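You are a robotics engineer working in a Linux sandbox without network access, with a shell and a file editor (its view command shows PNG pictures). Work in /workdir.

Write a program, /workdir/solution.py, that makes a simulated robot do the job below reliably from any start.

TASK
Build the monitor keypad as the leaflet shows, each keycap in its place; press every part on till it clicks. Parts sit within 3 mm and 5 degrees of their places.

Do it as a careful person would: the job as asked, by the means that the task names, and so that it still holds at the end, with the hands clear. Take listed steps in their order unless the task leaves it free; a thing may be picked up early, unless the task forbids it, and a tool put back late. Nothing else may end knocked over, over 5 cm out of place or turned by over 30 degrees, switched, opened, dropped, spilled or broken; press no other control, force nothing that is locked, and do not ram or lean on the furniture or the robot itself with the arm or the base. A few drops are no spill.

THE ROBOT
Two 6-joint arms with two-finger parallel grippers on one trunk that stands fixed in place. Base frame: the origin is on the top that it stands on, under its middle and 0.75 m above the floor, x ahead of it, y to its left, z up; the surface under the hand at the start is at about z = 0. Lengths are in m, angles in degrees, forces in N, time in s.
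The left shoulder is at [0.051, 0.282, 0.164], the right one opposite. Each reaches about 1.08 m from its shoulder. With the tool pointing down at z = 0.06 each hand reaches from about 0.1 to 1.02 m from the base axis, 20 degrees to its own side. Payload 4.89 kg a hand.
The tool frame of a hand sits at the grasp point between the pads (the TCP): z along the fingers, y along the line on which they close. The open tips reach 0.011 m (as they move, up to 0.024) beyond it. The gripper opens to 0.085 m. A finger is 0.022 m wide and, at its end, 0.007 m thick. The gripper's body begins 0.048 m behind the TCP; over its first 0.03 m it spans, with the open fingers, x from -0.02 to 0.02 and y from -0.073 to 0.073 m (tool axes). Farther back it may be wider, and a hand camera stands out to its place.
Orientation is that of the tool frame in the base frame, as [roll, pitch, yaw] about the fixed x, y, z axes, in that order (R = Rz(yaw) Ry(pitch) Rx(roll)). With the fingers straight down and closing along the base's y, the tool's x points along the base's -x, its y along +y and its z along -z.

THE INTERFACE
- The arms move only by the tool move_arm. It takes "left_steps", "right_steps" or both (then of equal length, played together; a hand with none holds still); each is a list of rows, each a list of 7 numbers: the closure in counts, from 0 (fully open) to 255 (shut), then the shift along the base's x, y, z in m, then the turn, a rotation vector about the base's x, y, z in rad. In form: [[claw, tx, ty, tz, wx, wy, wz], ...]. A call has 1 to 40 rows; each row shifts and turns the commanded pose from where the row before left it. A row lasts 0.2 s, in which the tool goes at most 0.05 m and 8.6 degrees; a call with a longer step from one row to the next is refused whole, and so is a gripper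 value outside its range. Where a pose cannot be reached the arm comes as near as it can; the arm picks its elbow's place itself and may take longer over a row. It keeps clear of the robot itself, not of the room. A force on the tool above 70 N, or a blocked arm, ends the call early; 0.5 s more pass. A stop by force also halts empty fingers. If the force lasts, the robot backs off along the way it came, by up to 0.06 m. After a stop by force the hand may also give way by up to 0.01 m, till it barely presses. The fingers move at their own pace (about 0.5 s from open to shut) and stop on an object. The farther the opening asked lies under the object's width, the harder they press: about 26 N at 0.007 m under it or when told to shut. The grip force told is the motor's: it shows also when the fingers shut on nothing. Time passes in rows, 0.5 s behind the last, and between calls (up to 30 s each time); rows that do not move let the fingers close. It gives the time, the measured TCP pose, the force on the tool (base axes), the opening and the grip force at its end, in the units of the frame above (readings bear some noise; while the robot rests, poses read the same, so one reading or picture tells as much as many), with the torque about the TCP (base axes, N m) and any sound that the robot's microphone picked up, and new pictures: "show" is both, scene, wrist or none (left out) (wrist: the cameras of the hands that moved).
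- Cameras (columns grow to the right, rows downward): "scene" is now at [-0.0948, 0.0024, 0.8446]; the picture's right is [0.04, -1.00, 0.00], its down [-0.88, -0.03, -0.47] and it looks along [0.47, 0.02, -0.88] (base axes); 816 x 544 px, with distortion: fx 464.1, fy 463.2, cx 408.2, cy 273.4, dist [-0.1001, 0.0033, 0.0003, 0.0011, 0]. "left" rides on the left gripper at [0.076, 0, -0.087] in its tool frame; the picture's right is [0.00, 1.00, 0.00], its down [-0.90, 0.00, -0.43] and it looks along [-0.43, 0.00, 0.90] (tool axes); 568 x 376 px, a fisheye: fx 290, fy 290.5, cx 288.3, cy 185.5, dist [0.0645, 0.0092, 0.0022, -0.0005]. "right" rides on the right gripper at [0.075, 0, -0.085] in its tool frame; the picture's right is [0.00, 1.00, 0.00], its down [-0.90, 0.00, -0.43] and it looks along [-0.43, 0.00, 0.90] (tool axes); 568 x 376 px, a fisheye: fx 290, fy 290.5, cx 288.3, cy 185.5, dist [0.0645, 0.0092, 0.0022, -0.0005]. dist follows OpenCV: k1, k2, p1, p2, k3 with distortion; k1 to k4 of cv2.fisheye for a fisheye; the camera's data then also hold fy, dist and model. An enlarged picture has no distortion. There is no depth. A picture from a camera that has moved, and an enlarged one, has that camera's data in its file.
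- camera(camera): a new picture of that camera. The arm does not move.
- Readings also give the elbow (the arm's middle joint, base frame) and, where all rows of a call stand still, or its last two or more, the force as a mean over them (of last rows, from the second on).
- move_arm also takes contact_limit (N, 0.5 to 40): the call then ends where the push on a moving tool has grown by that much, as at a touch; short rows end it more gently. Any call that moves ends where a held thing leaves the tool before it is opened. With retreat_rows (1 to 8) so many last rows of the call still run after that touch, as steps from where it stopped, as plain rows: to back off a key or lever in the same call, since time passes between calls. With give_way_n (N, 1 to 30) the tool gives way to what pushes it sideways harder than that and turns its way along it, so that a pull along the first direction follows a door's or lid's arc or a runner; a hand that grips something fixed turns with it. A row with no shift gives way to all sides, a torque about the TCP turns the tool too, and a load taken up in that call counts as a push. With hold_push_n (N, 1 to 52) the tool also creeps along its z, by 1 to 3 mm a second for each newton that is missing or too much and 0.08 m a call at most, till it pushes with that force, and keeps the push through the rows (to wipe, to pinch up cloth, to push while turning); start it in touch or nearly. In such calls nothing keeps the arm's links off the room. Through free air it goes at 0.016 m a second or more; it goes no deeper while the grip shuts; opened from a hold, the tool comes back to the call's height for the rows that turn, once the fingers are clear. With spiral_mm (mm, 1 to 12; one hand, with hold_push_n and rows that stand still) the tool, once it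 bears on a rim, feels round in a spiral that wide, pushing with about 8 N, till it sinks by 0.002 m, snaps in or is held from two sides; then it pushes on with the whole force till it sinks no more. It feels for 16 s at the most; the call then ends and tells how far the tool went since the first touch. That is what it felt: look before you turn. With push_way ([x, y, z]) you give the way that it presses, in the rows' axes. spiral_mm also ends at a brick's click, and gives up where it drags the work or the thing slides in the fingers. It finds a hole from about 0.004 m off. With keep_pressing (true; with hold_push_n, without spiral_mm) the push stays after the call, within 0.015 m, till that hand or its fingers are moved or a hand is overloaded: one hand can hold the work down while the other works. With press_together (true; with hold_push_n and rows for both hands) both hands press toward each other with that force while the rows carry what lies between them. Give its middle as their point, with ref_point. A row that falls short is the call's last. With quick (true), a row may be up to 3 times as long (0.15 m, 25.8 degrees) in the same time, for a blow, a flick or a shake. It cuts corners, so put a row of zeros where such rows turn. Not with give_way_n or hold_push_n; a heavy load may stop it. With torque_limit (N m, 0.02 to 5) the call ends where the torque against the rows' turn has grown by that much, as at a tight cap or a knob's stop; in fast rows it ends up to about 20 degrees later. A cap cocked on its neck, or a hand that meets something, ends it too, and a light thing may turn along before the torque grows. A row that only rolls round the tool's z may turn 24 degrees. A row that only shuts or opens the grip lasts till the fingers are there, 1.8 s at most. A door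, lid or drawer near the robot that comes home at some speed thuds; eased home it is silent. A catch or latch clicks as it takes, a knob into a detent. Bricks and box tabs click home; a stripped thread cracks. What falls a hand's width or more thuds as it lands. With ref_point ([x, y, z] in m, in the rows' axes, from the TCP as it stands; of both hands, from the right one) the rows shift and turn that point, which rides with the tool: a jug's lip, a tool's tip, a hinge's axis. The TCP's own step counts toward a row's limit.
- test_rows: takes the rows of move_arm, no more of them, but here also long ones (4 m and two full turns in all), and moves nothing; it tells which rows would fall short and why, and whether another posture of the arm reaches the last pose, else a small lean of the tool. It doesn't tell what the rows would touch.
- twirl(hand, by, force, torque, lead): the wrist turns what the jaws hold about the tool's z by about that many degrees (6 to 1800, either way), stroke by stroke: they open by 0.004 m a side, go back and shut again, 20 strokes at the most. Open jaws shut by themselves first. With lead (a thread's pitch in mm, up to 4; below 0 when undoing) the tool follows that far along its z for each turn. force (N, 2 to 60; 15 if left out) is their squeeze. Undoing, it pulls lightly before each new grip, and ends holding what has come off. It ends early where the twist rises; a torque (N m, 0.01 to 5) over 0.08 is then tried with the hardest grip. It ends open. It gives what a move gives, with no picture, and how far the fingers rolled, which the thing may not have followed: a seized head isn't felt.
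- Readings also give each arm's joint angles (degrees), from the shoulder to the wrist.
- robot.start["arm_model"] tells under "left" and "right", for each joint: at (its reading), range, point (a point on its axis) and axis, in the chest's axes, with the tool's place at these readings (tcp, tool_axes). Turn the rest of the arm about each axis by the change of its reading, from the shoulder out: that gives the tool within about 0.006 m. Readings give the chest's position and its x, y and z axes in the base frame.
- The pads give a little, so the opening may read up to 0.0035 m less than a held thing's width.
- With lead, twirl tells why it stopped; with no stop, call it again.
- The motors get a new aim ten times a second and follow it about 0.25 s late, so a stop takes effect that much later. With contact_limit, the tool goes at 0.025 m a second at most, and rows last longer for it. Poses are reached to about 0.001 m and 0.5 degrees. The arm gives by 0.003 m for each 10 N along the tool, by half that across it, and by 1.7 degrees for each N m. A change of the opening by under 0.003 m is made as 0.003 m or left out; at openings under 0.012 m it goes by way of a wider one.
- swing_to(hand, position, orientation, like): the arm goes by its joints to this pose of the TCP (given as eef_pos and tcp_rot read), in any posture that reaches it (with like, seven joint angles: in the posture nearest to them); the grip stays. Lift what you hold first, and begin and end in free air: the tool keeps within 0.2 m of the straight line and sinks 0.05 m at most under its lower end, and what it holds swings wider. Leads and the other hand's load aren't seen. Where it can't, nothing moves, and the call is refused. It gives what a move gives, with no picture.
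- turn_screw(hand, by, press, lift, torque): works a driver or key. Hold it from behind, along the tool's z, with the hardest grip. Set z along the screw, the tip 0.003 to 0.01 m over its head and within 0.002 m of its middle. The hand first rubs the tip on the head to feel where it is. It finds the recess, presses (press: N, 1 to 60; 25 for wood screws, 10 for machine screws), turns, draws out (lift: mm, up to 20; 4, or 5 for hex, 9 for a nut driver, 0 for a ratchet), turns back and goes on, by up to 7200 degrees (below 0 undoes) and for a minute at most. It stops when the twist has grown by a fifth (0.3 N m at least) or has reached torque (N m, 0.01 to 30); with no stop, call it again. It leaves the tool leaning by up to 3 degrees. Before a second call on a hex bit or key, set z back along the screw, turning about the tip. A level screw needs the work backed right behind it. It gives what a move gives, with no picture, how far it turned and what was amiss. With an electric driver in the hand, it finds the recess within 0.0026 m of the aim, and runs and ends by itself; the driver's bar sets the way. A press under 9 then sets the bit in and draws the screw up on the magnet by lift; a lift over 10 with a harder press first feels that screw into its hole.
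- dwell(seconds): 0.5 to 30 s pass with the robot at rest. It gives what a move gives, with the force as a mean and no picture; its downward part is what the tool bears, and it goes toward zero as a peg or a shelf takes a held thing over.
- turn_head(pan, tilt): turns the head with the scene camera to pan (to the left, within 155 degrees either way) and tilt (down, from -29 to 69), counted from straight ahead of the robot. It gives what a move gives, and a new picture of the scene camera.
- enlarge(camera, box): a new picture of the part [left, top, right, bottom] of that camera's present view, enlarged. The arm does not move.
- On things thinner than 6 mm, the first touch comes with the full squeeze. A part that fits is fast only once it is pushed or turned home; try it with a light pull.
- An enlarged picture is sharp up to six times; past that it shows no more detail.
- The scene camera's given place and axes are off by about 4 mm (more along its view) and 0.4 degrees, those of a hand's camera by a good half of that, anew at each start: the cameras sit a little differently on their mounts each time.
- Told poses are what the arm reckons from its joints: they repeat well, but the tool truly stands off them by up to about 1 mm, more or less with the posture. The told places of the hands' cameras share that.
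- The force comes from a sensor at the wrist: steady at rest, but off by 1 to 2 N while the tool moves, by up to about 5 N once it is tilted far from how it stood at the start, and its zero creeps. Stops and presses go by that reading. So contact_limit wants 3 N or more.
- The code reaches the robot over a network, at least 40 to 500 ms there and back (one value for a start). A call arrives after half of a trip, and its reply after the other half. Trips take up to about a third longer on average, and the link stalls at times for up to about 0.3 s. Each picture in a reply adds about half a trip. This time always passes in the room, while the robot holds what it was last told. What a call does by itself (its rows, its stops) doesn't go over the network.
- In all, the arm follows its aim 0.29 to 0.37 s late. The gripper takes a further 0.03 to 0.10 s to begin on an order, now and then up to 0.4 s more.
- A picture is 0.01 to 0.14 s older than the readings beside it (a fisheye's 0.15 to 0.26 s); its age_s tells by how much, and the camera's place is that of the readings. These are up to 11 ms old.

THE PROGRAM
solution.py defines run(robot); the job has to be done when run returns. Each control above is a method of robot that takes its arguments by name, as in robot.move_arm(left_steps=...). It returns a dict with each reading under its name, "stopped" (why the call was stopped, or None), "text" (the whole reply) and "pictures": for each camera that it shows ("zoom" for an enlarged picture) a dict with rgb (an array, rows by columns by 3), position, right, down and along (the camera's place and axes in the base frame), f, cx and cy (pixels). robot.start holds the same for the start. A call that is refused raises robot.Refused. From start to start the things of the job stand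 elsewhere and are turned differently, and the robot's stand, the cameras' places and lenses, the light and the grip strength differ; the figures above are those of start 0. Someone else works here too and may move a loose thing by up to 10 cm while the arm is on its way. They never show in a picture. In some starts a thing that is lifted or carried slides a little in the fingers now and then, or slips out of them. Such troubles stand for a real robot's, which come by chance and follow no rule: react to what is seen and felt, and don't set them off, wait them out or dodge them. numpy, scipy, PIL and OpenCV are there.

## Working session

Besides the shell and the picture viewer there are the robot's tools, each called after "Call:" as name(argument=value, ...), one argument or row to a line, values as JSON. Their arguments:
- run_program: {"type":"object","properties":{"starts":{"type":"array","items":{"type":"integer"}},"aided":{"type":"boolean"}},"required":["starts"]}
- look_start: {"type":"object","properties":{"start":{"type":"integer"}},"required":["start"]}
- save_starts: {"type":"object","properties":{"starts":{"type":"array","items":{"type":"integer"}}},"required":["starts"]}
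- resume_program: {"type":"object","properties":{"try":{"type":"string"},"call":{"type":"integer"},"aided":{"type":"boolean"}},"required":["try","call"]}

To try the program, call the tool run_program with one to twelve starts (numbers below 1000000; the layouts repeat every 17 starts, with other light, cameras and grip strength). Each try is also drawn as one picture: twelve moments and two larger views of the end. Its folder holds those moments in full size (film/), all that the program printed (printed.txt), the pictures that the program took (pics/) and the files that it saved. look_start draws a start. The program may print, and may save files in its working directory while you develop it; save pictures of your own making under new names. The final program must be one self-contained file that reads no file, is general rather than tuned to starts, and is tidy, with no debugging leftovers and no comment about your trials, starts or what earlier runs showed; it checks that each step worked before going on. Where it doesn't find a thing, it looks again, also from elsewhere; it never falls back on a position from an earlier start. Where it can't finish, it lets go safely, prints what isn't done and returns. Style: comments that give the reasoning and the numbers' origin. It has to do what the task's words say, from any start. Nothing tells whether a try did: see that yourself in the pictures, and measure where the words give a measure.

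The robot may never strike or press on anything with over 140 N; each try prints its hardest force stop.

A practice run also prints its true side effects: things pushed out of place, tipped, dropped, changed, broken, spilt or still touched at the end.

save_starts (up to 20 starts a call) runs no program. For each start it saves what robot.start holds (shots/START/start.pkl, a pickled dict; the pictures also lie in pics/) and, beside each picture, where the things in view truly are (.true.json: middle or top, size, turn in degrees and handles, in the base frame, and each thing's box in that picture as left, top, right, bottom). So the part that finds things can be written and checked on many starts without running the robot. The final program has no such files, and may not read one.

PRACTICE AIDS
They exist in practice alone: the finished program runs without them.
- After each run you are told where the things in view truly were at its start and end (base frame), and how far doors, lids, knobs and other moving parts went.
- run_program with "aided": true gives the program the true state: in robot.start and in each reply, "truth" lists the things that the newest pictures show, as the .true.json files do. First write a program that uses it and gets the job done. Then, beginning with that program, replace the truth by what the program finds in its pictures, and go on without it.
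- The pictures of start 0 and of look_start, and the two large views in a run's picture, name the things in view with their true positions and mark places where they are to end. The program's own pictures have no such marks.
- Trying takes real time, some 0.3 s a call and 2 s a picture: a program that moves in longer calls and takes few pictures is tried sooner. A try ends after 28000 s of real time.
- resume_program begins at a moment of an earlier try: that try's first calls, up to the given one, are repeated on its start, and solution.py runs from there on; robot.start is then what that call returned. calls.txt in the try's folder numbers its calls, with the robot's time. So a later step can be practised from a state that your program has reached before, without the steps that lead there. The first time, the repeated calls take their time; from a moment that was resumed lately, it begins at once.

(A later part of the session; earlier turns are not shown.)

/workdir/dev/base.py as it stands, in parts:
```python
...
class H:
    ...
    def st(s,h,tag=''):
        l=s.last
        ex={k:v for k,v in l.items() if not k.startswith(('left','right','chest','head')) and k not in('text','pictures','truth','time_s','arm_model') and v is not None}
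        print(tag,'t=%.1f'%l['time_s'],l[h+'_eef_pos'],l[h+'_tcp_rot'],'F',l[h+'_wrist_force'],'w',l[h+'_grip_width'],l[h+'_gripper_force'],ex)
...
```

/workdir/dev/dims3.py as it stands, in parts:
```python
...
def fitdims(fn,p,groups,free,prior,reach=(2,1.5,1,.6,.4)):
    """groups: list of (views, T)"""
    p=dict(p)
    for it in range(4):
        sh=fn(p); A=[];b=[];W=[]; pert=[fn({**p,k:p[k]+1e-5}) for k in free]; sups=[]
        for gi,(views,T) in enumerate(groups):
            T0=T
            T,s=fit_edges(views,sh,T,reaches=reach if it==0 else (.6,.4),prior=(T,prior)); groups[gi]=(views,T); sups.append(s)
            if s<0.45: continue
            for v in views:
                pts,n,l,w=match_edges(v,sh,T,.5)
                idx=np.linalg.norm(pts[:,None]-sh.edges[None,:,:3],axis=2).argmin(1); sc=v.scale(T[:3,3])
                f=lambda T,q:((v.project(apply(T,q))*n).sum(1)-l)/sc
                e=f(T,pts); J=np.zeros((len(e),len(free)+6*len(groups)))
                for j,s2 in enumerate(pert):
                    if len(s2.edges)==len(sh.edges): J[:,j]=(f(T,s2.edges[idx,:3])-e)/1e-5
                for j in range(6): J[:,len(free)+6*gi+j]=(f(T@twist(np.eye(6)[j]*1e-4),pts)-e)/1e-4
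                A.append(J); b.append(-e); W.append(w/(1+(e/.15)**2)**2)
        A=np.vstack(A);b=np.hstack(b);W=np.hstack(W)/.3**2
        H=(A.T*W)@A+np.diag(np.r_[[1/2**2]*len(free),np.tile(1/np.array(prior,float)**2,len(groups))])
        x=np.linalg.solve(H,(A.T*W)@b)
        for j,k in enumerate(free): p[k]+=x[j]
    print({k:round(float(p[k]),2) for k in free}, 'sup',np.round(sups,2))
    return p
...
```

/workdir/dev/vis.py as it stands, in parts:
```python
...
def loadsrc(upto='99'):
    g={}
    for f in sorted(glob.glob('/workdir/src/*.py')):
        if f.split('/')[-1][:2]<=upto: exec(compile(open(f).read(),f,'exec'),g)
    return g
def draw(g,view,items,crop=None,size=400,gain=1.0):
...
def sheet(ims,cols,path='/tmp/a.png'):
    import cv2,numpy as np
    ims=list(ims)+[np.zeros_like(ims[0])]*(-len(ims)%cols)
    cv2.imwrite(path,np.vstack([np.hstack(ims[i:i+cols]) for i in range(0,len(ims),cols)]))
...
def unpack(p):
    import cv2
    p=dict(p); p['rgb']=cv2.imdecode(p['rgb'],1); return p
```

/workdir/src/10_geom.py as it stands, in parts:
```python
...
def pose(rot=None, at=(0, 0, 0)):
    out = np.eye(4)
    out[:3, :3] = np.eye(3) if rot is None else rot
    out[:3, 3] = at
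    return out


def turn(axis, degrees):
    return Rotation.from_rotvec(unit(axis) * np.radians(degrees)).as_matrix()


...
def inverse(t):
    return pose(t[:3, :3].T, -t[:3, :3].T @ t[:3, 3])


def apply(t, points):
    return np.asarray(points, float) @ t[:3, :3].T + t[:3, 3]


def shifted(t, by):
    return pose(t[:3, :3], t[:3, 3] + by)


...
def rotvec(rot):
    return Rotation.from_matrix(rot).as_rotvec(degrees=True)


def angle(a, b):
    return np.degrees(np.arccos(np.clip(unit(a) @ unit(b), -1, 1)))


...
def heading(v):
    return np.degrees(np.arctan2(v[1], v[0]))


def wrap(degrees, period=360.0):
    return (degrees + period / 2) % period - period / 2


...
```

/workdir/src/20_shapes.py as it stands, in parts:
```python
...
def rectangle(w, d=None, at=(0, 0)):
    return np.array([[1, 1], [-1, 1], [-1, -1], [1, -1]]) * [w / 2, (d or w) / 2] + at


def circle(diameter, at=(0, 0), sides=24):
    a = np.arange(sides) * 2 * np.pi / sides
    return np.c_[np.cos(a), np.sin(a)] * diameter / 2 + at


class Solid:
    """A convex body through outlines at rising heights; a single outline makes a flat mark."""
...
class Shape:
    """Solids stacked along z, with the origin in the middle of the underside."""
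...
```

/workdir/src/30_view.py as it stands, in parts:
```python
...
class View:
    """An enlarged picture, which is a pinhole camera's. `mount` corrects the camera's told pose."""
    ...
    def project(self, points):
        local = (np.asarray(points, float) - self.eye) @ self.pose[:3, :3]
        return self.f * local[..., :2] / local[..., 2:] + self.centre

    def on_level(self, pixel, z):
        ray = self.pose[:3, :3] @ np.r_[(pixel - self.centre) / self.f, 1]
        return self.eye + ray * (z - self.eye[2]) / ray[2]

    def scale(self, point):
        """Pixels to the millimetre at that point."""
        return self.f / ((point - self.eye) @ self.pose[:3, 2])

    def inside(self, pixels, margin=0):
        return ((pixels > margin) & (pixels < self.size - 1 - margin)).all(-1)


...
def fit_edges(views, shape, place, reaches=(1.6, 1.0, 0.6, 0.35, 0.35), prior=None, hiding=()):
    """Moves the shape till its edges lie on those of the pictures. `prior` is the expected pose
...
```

View /tmp/a.png

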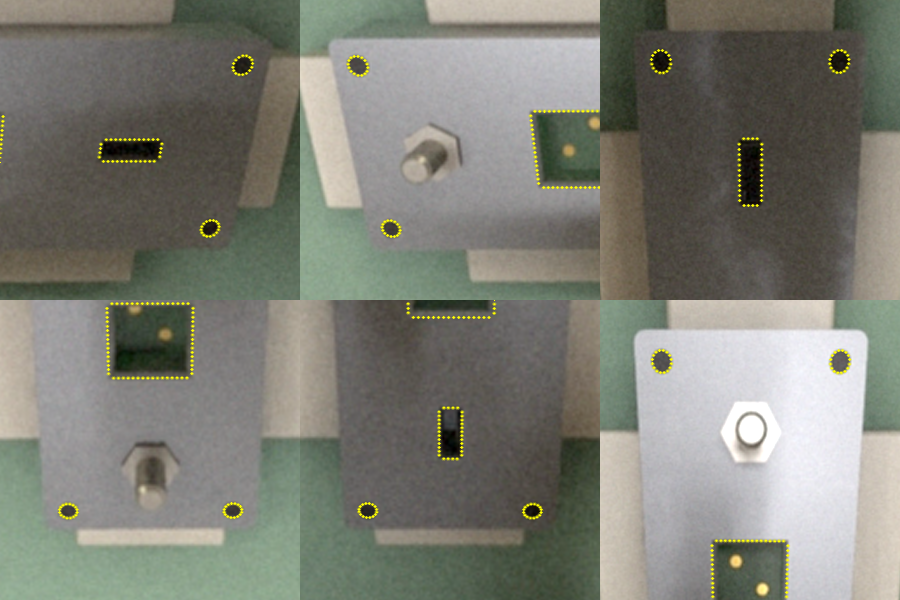

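```bash
cd /workdir; sed -i 's/if s<0.45: continue/if s<0.1+.1*it: continue/' dev/dims3.py; python3 dev/dims3.py
```

```text
{'wb': 14.07, 'wf': 15.58, 'h2': 9.57, 'h3': 12.13, 'wt': 12.44, 'wo': 6.97, 'ws': 4.05, 'ts': 1.24, 'h4': 15.99} sup [0.47 0.42 0.63 0.61 0.43 0.56 0.54 0.5  0.5  0.63]
switch dz [-0.03  0.07 -0.52  0.36 -0.46  0.21  0.71  0.15  0.08  0.16]
{'w': 18.1, 'h1': 3.68, 'h2': 9.39, 'wt': 14.38, 'dot': 3.54} sup [0.43 0.46 0.28 0.38]
yellow key dz [ 0.16 -0.03  0.12  0.18]
{'w': 18.02, 'h1': 3.65, 'h2': 9.67, 'wt': 14.1, 'ro': 8.31, 'ri': 5.78} sup [0.04 0.47 0.07 0.57 0.4  0.54]
red key dz [-0.39  0.58 -0.22  0.72  0.17  0.8 ]
{'w': 18.07, 'h1': 3.67, 'h2': 9.67, 'wt': 14.24, 'so': 8.18, 'si': 5.8} sup [0.5  0.46 0.43 0.58 0.52 0.55]
blue key dz [ 0.43  0.37  0.7  -0.22 -0.13  0.4 ]
{'w': 18.06, 'h1': 3.81, 'h2': 9.72, 'wt': 14.12, 'q': 3.01, 'qo': 2.0} sup [0.49 0.51 0.48 0.42 0.51]
green key dz [ 0.33  0.8   0.67 -0.29  0.13]
{'l': 35.73, 'w': 15.65, 'h': 14.06, 'hs': 14.64, 'ls': 30.07, 'ws': 11.06} sup [0.6  0.49 0.49 0.61 0.53]
display dz [ 0.56 -0.25  0.49  0.58  0.61]
{'d': 20.29, 'd2': 19.58, 'h1': 11.1, 'h': 15.59, 'dc': 16.25} sup [0.35 0.33 0.48 0.47]
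knob dz [0.69 0.26 0.81 0.7 ]
{'ds': 3.99, 'w0': -22.0, 'pitch': 19.1, 'wo': 16.1, 'sl': 12.04, 'sw': 4.43, 's0': -55.99, 'k0': 63.02, 'ky': -0.01, 'dn': 11.72, 'hn': 1.89, 'dk': 5.98, 'hk': 11.94} sup [0.84 0.68 0.83 0.62 0.87 0.81 0.75 0.95]
```

```bash
cd /workdir; cat > src/25_kit.py <<'EOF'

# ---------------------------------------------------------------- the kit, measured with the hand cameras


def mark(colour, z, outline, underside=False):
    return Solid(colour, (z, outline), underside=underside)


def keycap(colour, *symbol):
    shell = Solid(colour, (0, rectangle(18)), (3.7, rectangle(18)), (9.6, rectangle(14.2)))
    socket = mark("dim " + colour, -0.02, rectangle(5.9), underside=True)
    return Shape([shell, socket] + [mark(ink, 9.7, outline) for ink, outline in symbol], symmetry=4)


SHAPES = {
    "switch": Shape([Solid("white", (0, rectangle(13)), (0.5, rectangle(14)), (5.5, rectangle(14))),
                     Solid("black", (5.5, rectangle(15.6)), (9.6, rectangle(15.6)), (12.1, rectangle(12.4))),
                     mark("orange", 12.2, rectangle(7)),
                     box("orange", (4, 1.25, 3.7), (0, 0, 12.3)),
                     box("orange", (1.25, 4, 3.7), (0, 0, 12.3))], symmetry=4),
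    "display": Shape([box("gold", (9.7, 2.3, 5.5)), box("navy", (36, 16, 8.9), (0, 0, 5.5)),
                      mark("black", 14.7, rectangle(30, 11))], symmetry=2),
    "knob": Shape([Solid("black", (0, circle(20.1)), (11, circle(20.1)), (15.3, circle(19.4))),
                   mark("silver", 15.7, circle(16.2))], symmetry=24),
    "yellow": keycap("yellow", ("black", circle(3.5, sides=12))),
    "blue": keycap("blue", ("white", rectangle(8.2)), ("blue", rectangle(5.8))),
    "green": keycap("green", *[("white", rectangle(3, at=(x, y))) for x in (-2, 2) for y in (-2, 2)]),
    "red": keycap("red", ("white", circle(8.2, sides=16)), ("red", circle(5.8, sides=16))),
}
CAPS = ("yellow", "blue", "green", "red")

EOF
cat > src/35_paint.py <<'EOF'

def paint(view, shape, place, corner, zoom, size):
    """The shape as the view would show it, as numbers of its colours (from 1; 0 is the ground).
    The drawing begins at pixel `corner` of the view and has `zoom` pixels to each of its own."""
    eye = apply(inverse(place), view.eye)
    labels = np.zeros((size, size), np.uint8)
    # The solids are stacked, so the order of their heights is also their order in depth.
    for solid in sorted(shape.solids, key=lambda s: -max(s.levels[0] - eye[2], eye[2] - s.levels[1])):
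        if solid.flat and solid.normals[0] @ eye < solid.offsets[0]:
            continue
        outline = np.int32(16 * zoom * (view.project(apply(place, solid.corners)) - corner))
        cv2.fillConvexPoly(labels, cv2.convexHull(outline), 1 + shape.colours.index(solid.colour), shift=4)
    return labels

EOF
cat > dev/col.py <<'EOF'
import sys; sys.path.insert(0,'/workdir/dev')
from vis import *
g=loadsrc('35'); globals().update(g)
np.set_printoptions(precision=2, suppress=True, linewidth=200)
M=pickle.load(open('/workdir/dev/mounts.pkl','rb'))
def kind(n): return 'switch' if 'switch' in n else 'display' if 'display' in n else 'knob' if 'knob' in n else n.split()[0]
def feat(rgb):
    L=np.log(rgb+6); return np.stack([L.mean(-1),L[...,0]-L[...,1],L[...,2]-L[...,1]],-1)
def matcol(rgb):
    f=feat(cv2.GaussianBlur(rgb,(0,0),2))[::4,::4].reshape(-1,3); m=(f[:,1]<-0.03)&(f[:,1]>-.6)&(f[:,2]<-0.0)
    return np.median(f[m],0),m.mean()
pts={}; rng=np.random.default_rng(0)
for s in (4,6,8,13,10,29):
    d=pickle.load(open(f'/workdir/runs/007_start{s}/data.pkl','rb'))
    for hand in('left','right'):
        print(s,hand,np.array([matcol(unpack(e['pic'])['rgb'].astype(np.float32))[0] for e in d['D'] if e['what']=='case' and e['hand']==hand]).ravel())
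    print(s,'scene',matcol(unpack(d['D'][5]['pic'])['rgb'].astype(np.float32))[0])
    for e in d['D']:
        if e['what']!='part' or e['t']['tilt']: continue
        t=e['t']; m,Tc=M[s,e['hand']]; off=Tc[:3,3]-np.r_[d['case'][:2]*1000,25]; v=View(unpack(e['pic']),m); sh=SHAPES[kind(t['name'])]
        T=pose(turn(Z,t['yaw']),np.r_[np.array(t['centre'][:2])*1000,t['foot_top_z'][0]*1000]+off)
        T,sup=fit_edges([v],sh,T,prior=(T,[3,3,1,.3,.3,2]))
        if sup<.4: continue
        lab=paint(v,sh,T,np.zeros(2),1,568); f=feat(cv2.GaussianBlur(v.rgb,(0,0),2)); 
        ref,fr=matcol(v.rgb); f=f-ref
        for i,c in enumerate(['ground']+sh.colours):
            mk=cv2.erode((lab==i).astype(np.uint8),np.ones((5,5)))>0
            if mk.sum()>20: pts.setdefault(c,[]).append(f[mk][rng.integers(mk.sum(),size=150)])
col=dict(ground=(150,220,150),white=(255,255,255),black=(120,120,120),orange=(0,128,255),navy=(255,100,150),silver=(200,200,0),yellow=(0,255,255),blue=(255,120,0),green=(0,200,0),red=(0,0,255),gold=(0,180,200))
A=np.zeros((600,1300,3),np.uint8)
for c,p in pts.items():
    p=np.vstack(p); print(c,len(p)//150,np.percentile(p,[3,50,97],axis=0).T.ravel())
    for q in p[::2]:
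        cv2.circle(A,(int(250+q[1]*180),int(200-q[2]*180)),1,col[c],-1); cv2.circle(A,(int(900+q[1]*180),int(250-q[0]*150)),1,col[c],-1)
cv2.imwrite('/tmp/a.png',A)
EOF
python3 dev/col.py
```

```text
4 left [ 4.56 -0.19 -0.19  4.6  -0.2  -0.19  4.62 -0.2  -0.19]
4 right [ 4.55 -0.18 -0.21  4.63 -0.18 -0.21  4.64 -0.19 -0.2 ]
4 scene [ 4.76 -0.18 -0.19]
6 left [ 4.36 -0.21 -0.17  4.35 -0.21 -0.17  4.38 -0.21 -0.17]
6 right [ 4.51 -0.16 -0.19  4.49 -0.16 -0.19  4.49 -0.18 -0.17]
6 scene [ 4.64 -0.24 -0.13]
8 left [ 4.41 -0.2  -0.19  4.49 -0.2  -0.19  4.57 -0.2  -0.17]
8 right [ 4.31 -0.21 -0.18  4.3  -0.21 -0.18  4.35 -0.22 -0.17]
8 scene [ 4.63 -0.23 -0.16]
13 left [ 4.74 -0.22 -0.21  4.8  -0.22 -0.21  4.85 -0.23 -0.19]
13 right [ 4.69 -0.19 -0.24  4.62 -0.19 -0.24  4.72 -0.19 -0.23]
13 scene [ 4.91 -0.15 -0.23]
10 left [ 4.7  -0.15 -0.22  4.56 -0.15 -0.23  4.66 -0.16 -0.21]
10 right [ 4.74 -0.14 -0.23  4.71 -0.14 -0.24  4.81 -0.15 -0.22]
10 scene [ 4.71 -0.17 -0.2 ]
29 left [ 4.49 -0.2  -0.22  4.64 -0.2  -0.22  4.65 -0.21 -0.21]
29 right [ 4.59 -0.17 -0.24  4.56 -0.17 -0.24  4.56 -0.18 -0.23]
29 scene [ 4.68 -0.14 -0.24]
ground 84 [-0.63  0.01  0.31 -0.04  0.    0.29 -0.12  0.    0.15]
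black 53 [-1.73 -1.06 -0.66  0.06  0.25  0.37 -0.17  0.03  0.21]
orange 38 [-1.28 -0.7  -0.28  0.79  0.93  1.13 -0.8  -0.39 -0.11]
white 64 [-0.61 -0.18  0.53  0.14  0.26  0.4  -0.19 -0.05  0.19]
blue 12 [-1.12 -0.62 -0.14 -0.33 -0.21 -0.07  0.4   0.59  0.69]
navy 6 [-1.13 -0.58 -0.27 -0.19 -0.08  0.03  0.29  0.55  0.7 ]
yellow 4 [-1.04 -0.58 -0.09  0.21  0.45  0.49 -1.52 -1.09 -0.04]
green 10 [-1.18 -0.88 -0.27 -0.56 -0.43 -0.27 -0.62 -0.5  -0.31]
silver 6 [-0.31  0.04  0.43  0.25  0.29  0.34 -0.08  0.04  0.12]
red 8 [-1.1  -0.8  -0.29  0.89  1.24  1.39 -0.22 -0.08  0.11]
```

View /tmp/a.png

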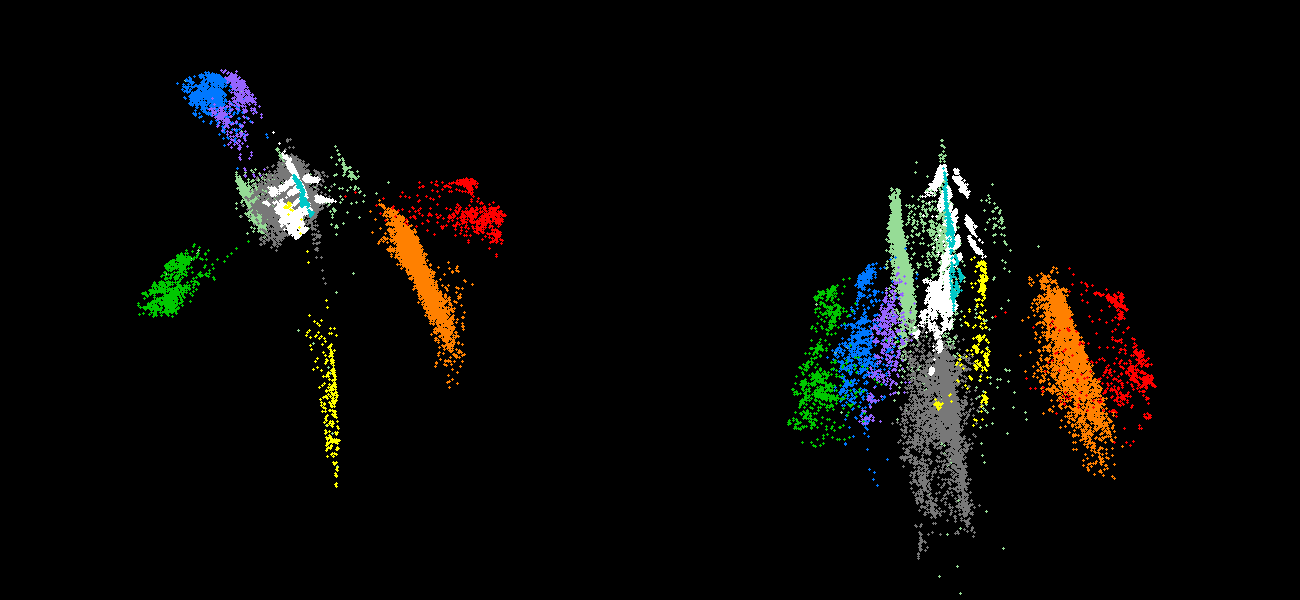

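```bash
cd /workdir; cat > /tmp/t.py <<'EOF'
import sys; sys.path.insert(0,'/workdir/dev')
from vis import *
g=loadsrc('35'); globals().update(g)
np.set_printoptions(precision=2, suppress=True, linewidth=200)
def feat(rgb):
    L=np.log(rgb+6); return np.stack([L.mean(-1),L[...,0]-L[...,1],L[...,2]-L[...,1]],-1)
ims=[]
for s in (8,6,13,4):
    d=pickle.load(open(f'/workdir/runs/007_start{s}/data.pkl','rb')); c=d['case']*1000
    ys,xs=np.meshgrid(np.arange(480,-480,-1.5)+c[1],np.arange(260,-260,-1.5)+c[0]); G=np.stack([xs,ys,0*xs+7],-1)
    out=np.zeros(xs.shape+(3,),np.float32)
    for e in d['D']:
        if e['what']=='tile':
            v=View(unpack(e['pic'])); uv=v.project(G); m=v.inside(uv); out[m]=cv2.remap(cv2.GaussianBlur(v.rgb,(0,0),1),np.float32(uv),None,1)[m]
    f=feat(cv2.GaussianBlur(out,(0,0),.7)); at=lambda x,y:f[int((260-x)/1.5),int((480-y)/1.5)]
    ref=at(-60,-120); print(s,'table',at(0,-400)-ref,at(100,350)-ref,'brown',at(-190,0)-ref,'case',at(5,45)-ref,'nest',at(-25,0)-ref,'cloth',at(30,430)-ref,'leaf',at(200,0)-ref)
    pk=f[(f[...,1]-ref[1]>.4)&(np.abs(ys-c[1]-200)<60)&(np.abs(xs-c[0]-20)<50)]-ref; print('  pink',np.percentile(pk,[5,50,95],axis=0).T.ravel())
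    ims.append(np.uint8(np.clip(out*1.3,0,255))[...,::-1])
sheet(ims,2)
EOF
python3 /tmp/t.py
```

```text
8 table [0.15 0.28 0.1 ] [0.12 0.31 0.05] brown [-2.7   0.24  0.17] case [0.07 0.22 0.19] nest [0.39 0.28 0.08] cloth [-0.27  0.45 -0.87] leaf [0.36 0.29 0.03]
  pink [-0.7   0.03  0.12  0.43  0.55  0.57  0.03  0.13  0.15]
6 table [0.07 0.26 0.11] [0.07 0.29 0.05] brown [-0.76  0.44  0.02] case [-0.06  0.2   0.2 ] nest [0.21 0.26 0.09] cloth [-0.45  0.45 -0.91] leaf [0.11 0.25 0.07]
  pink [-0.83 -0.06  0.08  0.42  0.53  0.57  0.03  0.14  0.17]
13 table [0.04 0.26 0.09] [0.09 0.29 0.06] brown [-0.72  0.45 -0.02] case [-0.02  0.21  0.18] nest [0.32 0.26 0.08] cloth [-0.34  0.44 -0.87] leaf [0.2  0.25 0.08]
  pink [-0.91 -0.    0.13  0.43  0.51  0.62 -0.09  0.14  0.16]
4 table [-0.01  0.26  0.11] [-0.04  0.27  0.08] brown [-0.76  0.44  0.01] case [-0.07  0.22  0.2 ] nest [-0.29  0.22  0.12] cloth [-1.35  0.51 -1.11] leaf [0.2  0.24 0.09]
  pink [-0.86  0.02  0.09  0.43  0.52  0.55  0.06  0.16  0.17]
```

View /tmp/a.png

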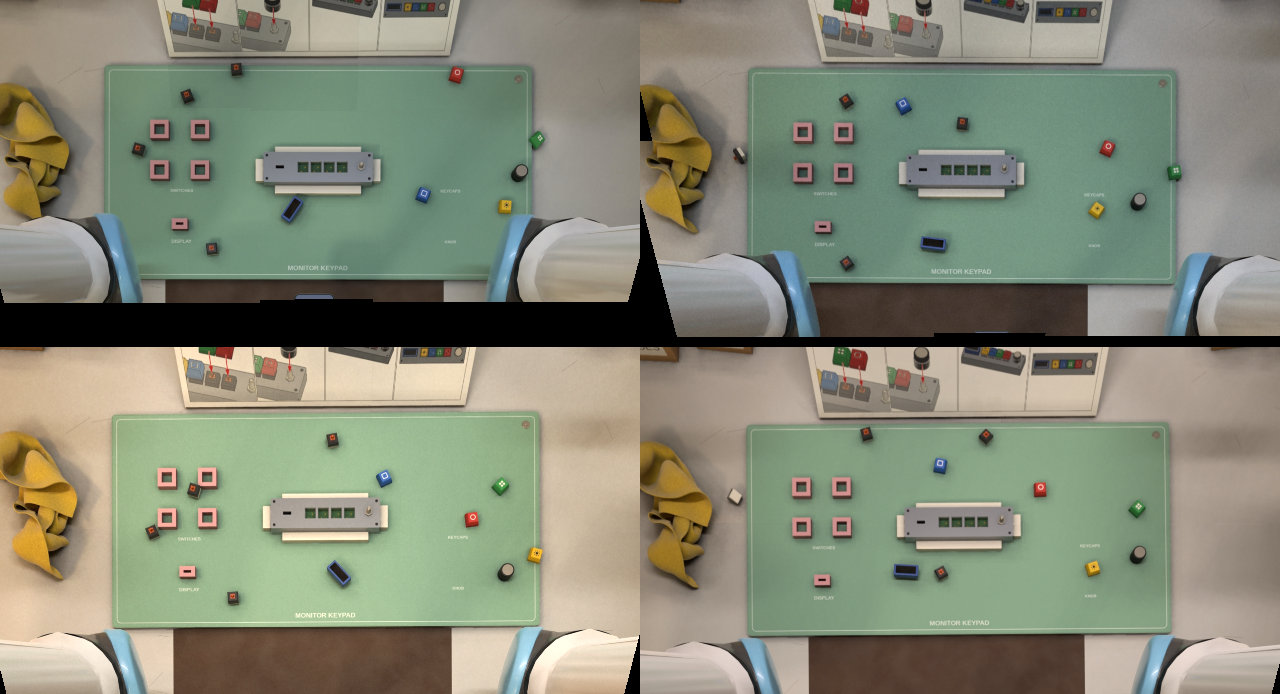

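```bash
cd /workdir; cat > src/36_find.py <<'EOF'

# Colours as log brightness, log red/green and log blue/green, less those of the green board in the
# same picture, which takes out the light and the camera's cast. Each has a mean and a spread.
PART_COLOURS = {
    "black": ((-1.2, 0.24, 0.04), (0.33, 0.09, 0.10)),
    "white": ((0.1, 0.26, 0.0), (0.38, 0.07, 0.11)),
    "silver": ((0.05, 0.29, 0.05), (0.35, 0.05, 0.07)),
    "orange": ((-0.65, 0.93, -0.38), (0.38, 0.16, 0.22)),
    "gold": ((-0.5, 0.5, -0.6), (0.45, 0.12, 0.25)),
    "navy": ((-0.7, -0.07, 0.5), (0.35, 0.08, 0.14)),
    "yellow": ((-0.45, 0.46, -1.05), (0.38, 0.08, 0.28)),
    "blue": ((-0.6, -0.2, 0.57), (0.35, 0.10, 0.13)),
    "green": ((-0.8, -0.4, -0.46), (0.35, 0.11, 0.13)),
    "red": ((-0.7, 1.17, -0.05), (0.35, 0.18, 0.12)),
}
PART_COLOURS.update({"dim " + c: (np.subtract(PART_COLOURS[c][0], (0.5, 0, 0)), (0.5, 0.2, 0.3)) for c in CAPS})
# With the share that each takes of the surroundings.
GROUND_COLOURS = [
    (0.5, (-0.1, 0.01, 0.0), (0.3, 0.04, 0.06)),      # board
    (0.3, (-0.05, 0.26, 0.09), (0.3, 0.04, 0.06)),    # table, case and its nest
    (0.03, (-0.2, 0.52, 0.13), (0.4, 0.06, 0.06)),    # pink holders
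    (0.05, (-0.8, 0.45, 0.0), (0.25, 0.05, 0.06)),    # the robot's brown pad
]
SURE = 3.0  # no single pixel counts for more than this log ratio
# Tilts about a side's edge at which the parts come to rest or lean; the fit finds the rest.
TILTS = (0, 25, 55, 86, 110, 138, 180)


def log_colour(rgb):
    logs = np.log(rgb + 6)
    return np.stack([logs.mean(-1), logs[..., 0] - logs[..., 1], logs[..., 2] - logs[..., 1]], -1)


def board_colour(rgb):
    """The green board's colour in this picture, or None if too little of it shows."""
    colours = log_colour(cv2.resize(rgb, None, fx=0.125, fy=0.125, interpolation=cv2.INTER_AREA))
    green = (colours[..., 1] < -0.05) & (colours[..., 1] > -0.4) & (np.abs(colours[..., 2] + 0.2) < 0.18)
    return np.median(colours[green], axis=0) if green.mean() > 0.1 else None


def density(colours, mean, spread):
    """A bell with long tails, for glare and coloured shadows."""
    far = (((colours - np.float32(mean)) / np.float32(spread)) ** 2).sum(-1)
    return (1 + far / 8) ** -5.5 / (15 * np.prod(spread))


def evidence(rgb, board, names):
    """For each named colour, how much likelier every pixel is that colour than the surroundings."""
    colours = log_colour(rgb) - np.float32(board)
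    ground = 0.02 + sum(share * density(colours, *colour) for share, *colour in GROUND_COLOURS)
    return [np.float32(np.clip(np.log(density(colours, *PART_COLOURS[n]) / ground), -SURE, SURE))
            for n in names]


def attitudes(shape, step):
    """Rotations that cover the ways in which a part can lie."""
    axes = (X, Y) if shape.symmetry == 2 else (X,)
    for axis, tilt in itertools.product(axes, TILTS):
        level = tilt % 180 == 0
        if not level or axis is X:
            for yaw in np.arange(0, 360 / shape.symmetry if level else 360, step):
                yield turn(Z, yaw) @ turn(axis, tilt)


class Patch:
    """The surroundings of a point in a view, with the evidence for one shape's colours."""

    def __init__(self, view, shape, near, radius, fineness):
        self.view, self.shape, self.near, self.fineness = view, shape, near, fineness
        self.zoom = fineness / view.scale(near)
        self.inner = 2 * int(1.15 * shape.radius * fineness) + 1
        self.margin = int(radius * fineness)
        self.size = self.inner + 2 * self.margin
        self.corner = view.project(near) - self.size // 2 / self.zoom
        warp = np.c_[np.eye(2), -self.corner] * self.zoom
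        soft = cv2.GaussianBlur(view.rgb, (0, 0), max(0.6, 0.4 / self.zoom))
        rgb = cv2.warpAffine(soft, warp, (self.size,) * 2, borderValue=(0, 0, 0))
        shown = cv2.warpAffine(np.ones(soft.shape[:2], np.float32), warp, (self.size,) * 2) > 0.99
        self.maps = [m * shown for m in evidence(rgb, view.board, shape.colours)]

    def guesses(self, level, step):
        """For each attitude, the place on that level where its colours fit best; the best first."""
        found = []
        for rot in attitudes(self.shape, step):
            place = pose(rot, self.near - rot @ self.shape.middle)
            place[2, 3] += level - apply(place, self.shape.corners)[:, 2].min()
            middle = apply(place, self.shape.middle)
            corner = self.view.project(middle) - self.inner // 2 / self.zoom
            labels = paint(self.view, self.shape, place, corner, self.zoom, self.inner)
            total = sum(cv2.matchTemplate(m, np.float32(labels == i + 1), cv2.TM_CCORR)
                        for i, m in enumerate(self.maps))
            _, score, _, at = cv2.minMaxLoc(total)
            pixel = self.corner + (np.array(at) + self.inner // 2) / self.zoom
            found.append((score, shifted(place, self.view.on_level(pixel, middle[2]) - middle)))
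        return [place for _, place in sorted(found, key=lambda f: -f[0])]

    def agreement(self, place):
        """The evidence within the shape's outline, as a share of what an upright part could give."""
        labels = paint(self.view, self.shape, place, self.corner, self.zoom, self.size)
        total = sum(m[labels == i + 1].sum() for i, m in enumerate(self.maps))
        footprint = np.prod(np.ptp(self.shape.corners, axis=0)[:2])
        return total / (SURE * footprint * self.fineness ** 2)


def difference(shape, a, b):
    """The angle between two poses of a shape, given its symmetry."""
    return min(np.linalg.norm(rotvec(a[:3, :3].T @ b[:3, :3] @ turn(Z, 360 * k / shape.symmetry)))
               for k in range(shape.symmetry))


def recognise(view, shape, near, radius, level, tries=8, fineness=2.0, step=12, depth=6.0):
    """The pose in which the shape best explains the picture near a point, with its agreement in
    colour and in edges. Several unlike guesses are refined, as outlines alone can mislead."""
    patch = Patch(view, shape, near, radius, fineness)
    tried, best = [], None
    for guess in patch.guesses(level, step):
        if any(difference(shape, guess, other) < 22 for other in tried):
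            continue
        tried.append(guess)
        place, edges = fit_edges([view], shape, guess, (2.0, 1.5, 1.0, 0.7, 0.5, 0.5),
                                 prior=(guess, [depth] * 3 + [15] * 3))
        result = patch.agreement(place), edges, place
        if best is None or result[0] + result[1] > best[0] + best[1]:
            best = result
        if len(tried) == tries:
            break
    return best

EOF
cat > dev/tfind.py <<'EOF'
import sys,time; sys.path.insert(0,'/workdir/dev')
from vis import *
g=loadsrc('39'); globals().update(g)
np.set_printoptions(precision=1, suppress=True, linewidth=200)
M=pickle.load(open('/workdir/dev/mounts.pkl','rb'))
def kind(n): return 'switch' if 'switch' in n else 'display' if 'display' in n else 'knob' if 'knob' in n else n.split()[0]
ims=[]; rng=np.random.default_rng(0); t0=time.time(); n=0; st={}
for s in (4,6,8,13,10,29):
    d=pickle.load(open(f'/workdir/runs/007_start{s}/data.pkl','rb')); last=None
    for e in d['D']:
        if e['what']=='case': last=board_colour(unpack(e['pic'])['rgb'].astype(np.float32))
        if e['what']!='part': continue
        t=e['t']; m,Tc=M[s,e['hand']]; off=Tc[:3,3]-np.r_[d['case'][:2]*1000,25]; v=View(unpack(e['pic']),m); k=kind(t['name']); sh=SHAPES[k]
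        v.board=board_colour(v.rgb); v.board=last if v.board is None else v.board
        c=np.array(t['centre'])*1000+off
        a,sup,T=recognise(v,sh,c+np.r_[rng.uniform(-6,6,2),0],12,7); n+=1
        err=apply(T,sh.middle)-c; tilt=angle(T[:3,2],Z); dy=wrap(heading(T[:3,0])-t['yaw'],360/sh.symmetry)
        bad=np.abs(err).max()>1.6 or abs(tilt-t['tilt'])>3 or (abs(dy)>3 and k!='knob' and not t['tilt'])
        if not bad: st.setdefault(k,[]).append((a,sup,np.abs(err).max(),abs(tilt-t['tilt'])))
        if bad or t['tilt']:
            print(len(ims),s,k,'%.2f %.2f'%(a,sup),err,'tilt %.1f/%d dyaw %.1f'%(tilt,t['tilt'],dy))
            ims.append(draw(g,v,[(sh,T)],(c,sh.radius*1.5),215))
print((time.time()-t0)/n,n)
np.set_printoptions(precision=2)
for k,v in st.items(): print(k,len(v),np.min(v,0),np.mean(v,0))
sheet(ims[:24],6)
EOF
python3 dev/tfind.py
```

```text
0 4 switch 0.96 0.71 [-0.7 -0.6  2.2] tilt 139.5/140 dyaw 0.8
1 4 switch 0.57 0.66 [ 0.2 -0.1  1.7] tilt 140.1/140 dyaw 0.4
2 4 display 0.95 0.71 [-0.1  0.3 -0.9] tilt 14.5/0 dyaw -0.2
3 4 display 1.00 0.49 [ 0.9 -0.6 -2.6] tilt 0.9/0 dyaw 0.5
4 4 red -0.72 0.13 [1.5 7.8 4. ] tilt 109.9/0 dyaw 4.6
5 4 red -0.70 0.07 [  2.2 -20.1   3.3] tilt 110.9/0 dyaw -37.6
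6 6 switch 0.48 0.23 [ 2.  -7.2  5.9] tilt 140.3/81 dyaw -23.0
7 6 switch 0.64 0.70 [-0.6  0.9  1.9] tilt 81.8/81 dyaw 0.4
8 6 display 1.03 0.70 [ 0.9 -0.2 -1.7] tilt 2.5/0 dyaw 0.3
9 6 display 1.00 0.40 [ 0.5 -0.7 -1.6] tilt 1.2/0 dyaw 0.5
10 6 knob 0.55 0.67 [-0.3 -0.6  1.9] tilt 0.2/0 dyaw -0.4
11 8 display 1.01 0.55 [ 1.8  0.1 -3.3] tilt 1.2/0 dyaw -0.4
12 8 display 0.87 0.63 [ 1.  -0.7 -1.7] tilt 1.2/0 dyaw 0.0
13 8 green 0.87 0.48 [-1.   0.1  1.7] tilt 22.5/22 dyaw -4.3
14 8 green 0.59 0.44 [-1.1 -0.1  4.6] tilt 111.5/22 dyaw -6.2
15 8 red -0.61 0.63 [ 4.3 -8.8  4.9] tilt 58.2/0 dyaw 15.5
16 8 red -0.75 0.48 [  1.3 -13.    3.3] tilt 109.1/0 dyaw 17.9
17 13 switch 0.98 0.63 [-0.2 -0.2 -0.2] tilt 10.2/10 dyaw 0.3
18 13 switch 0.37 0.79 [ 0.1 -0.3 -0.2] tilt 10.1/10 dyaw 0.3
19 13 display 1.02 0.56 [ 1.5  0.2 -3.4] tilt 1.5/0 dyaw 0.7
20 13 yellow -0.75 0.15 [-3.9 20.1  3.8] tilt 25.7/0 dyaw -7.7
21 29 display 0.90 0.58 [ 0.3 -0.5 -1.2] tilt 15.6/0 dyaw -0.6
22 29 display 0.95 0.73 [ 1.  -0.8 -1.9] tilt 1.7/0 dyaw 0.3
0.4618830905770356 106
switch 40 [0.37 0.54 0.07 0.08] [0.83 0.67 0.47 0.54]
blue 12 [0.75 0.45 0.21 0.33] [0.86 0.64 0.42 0.63]
yellow 7 [0.56 0.36 0.11 0.29] [0.93 0.56 0.45 1.43]
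green 10 [0.81 0.54 0.35 0.52] [0.91 0.61 0.57 0.87]
knob 7 [0.52 0.62 0.84 0.1 ] [0.75 0.66 1.12 0.53]
red 8 [0.79 0.48 0.15 0.43] [0.85 0.61 0.46 0.77]
display 1 [1.04 0.7  1.24 2.62] [1.04 0.7  1.24 2.62]
```

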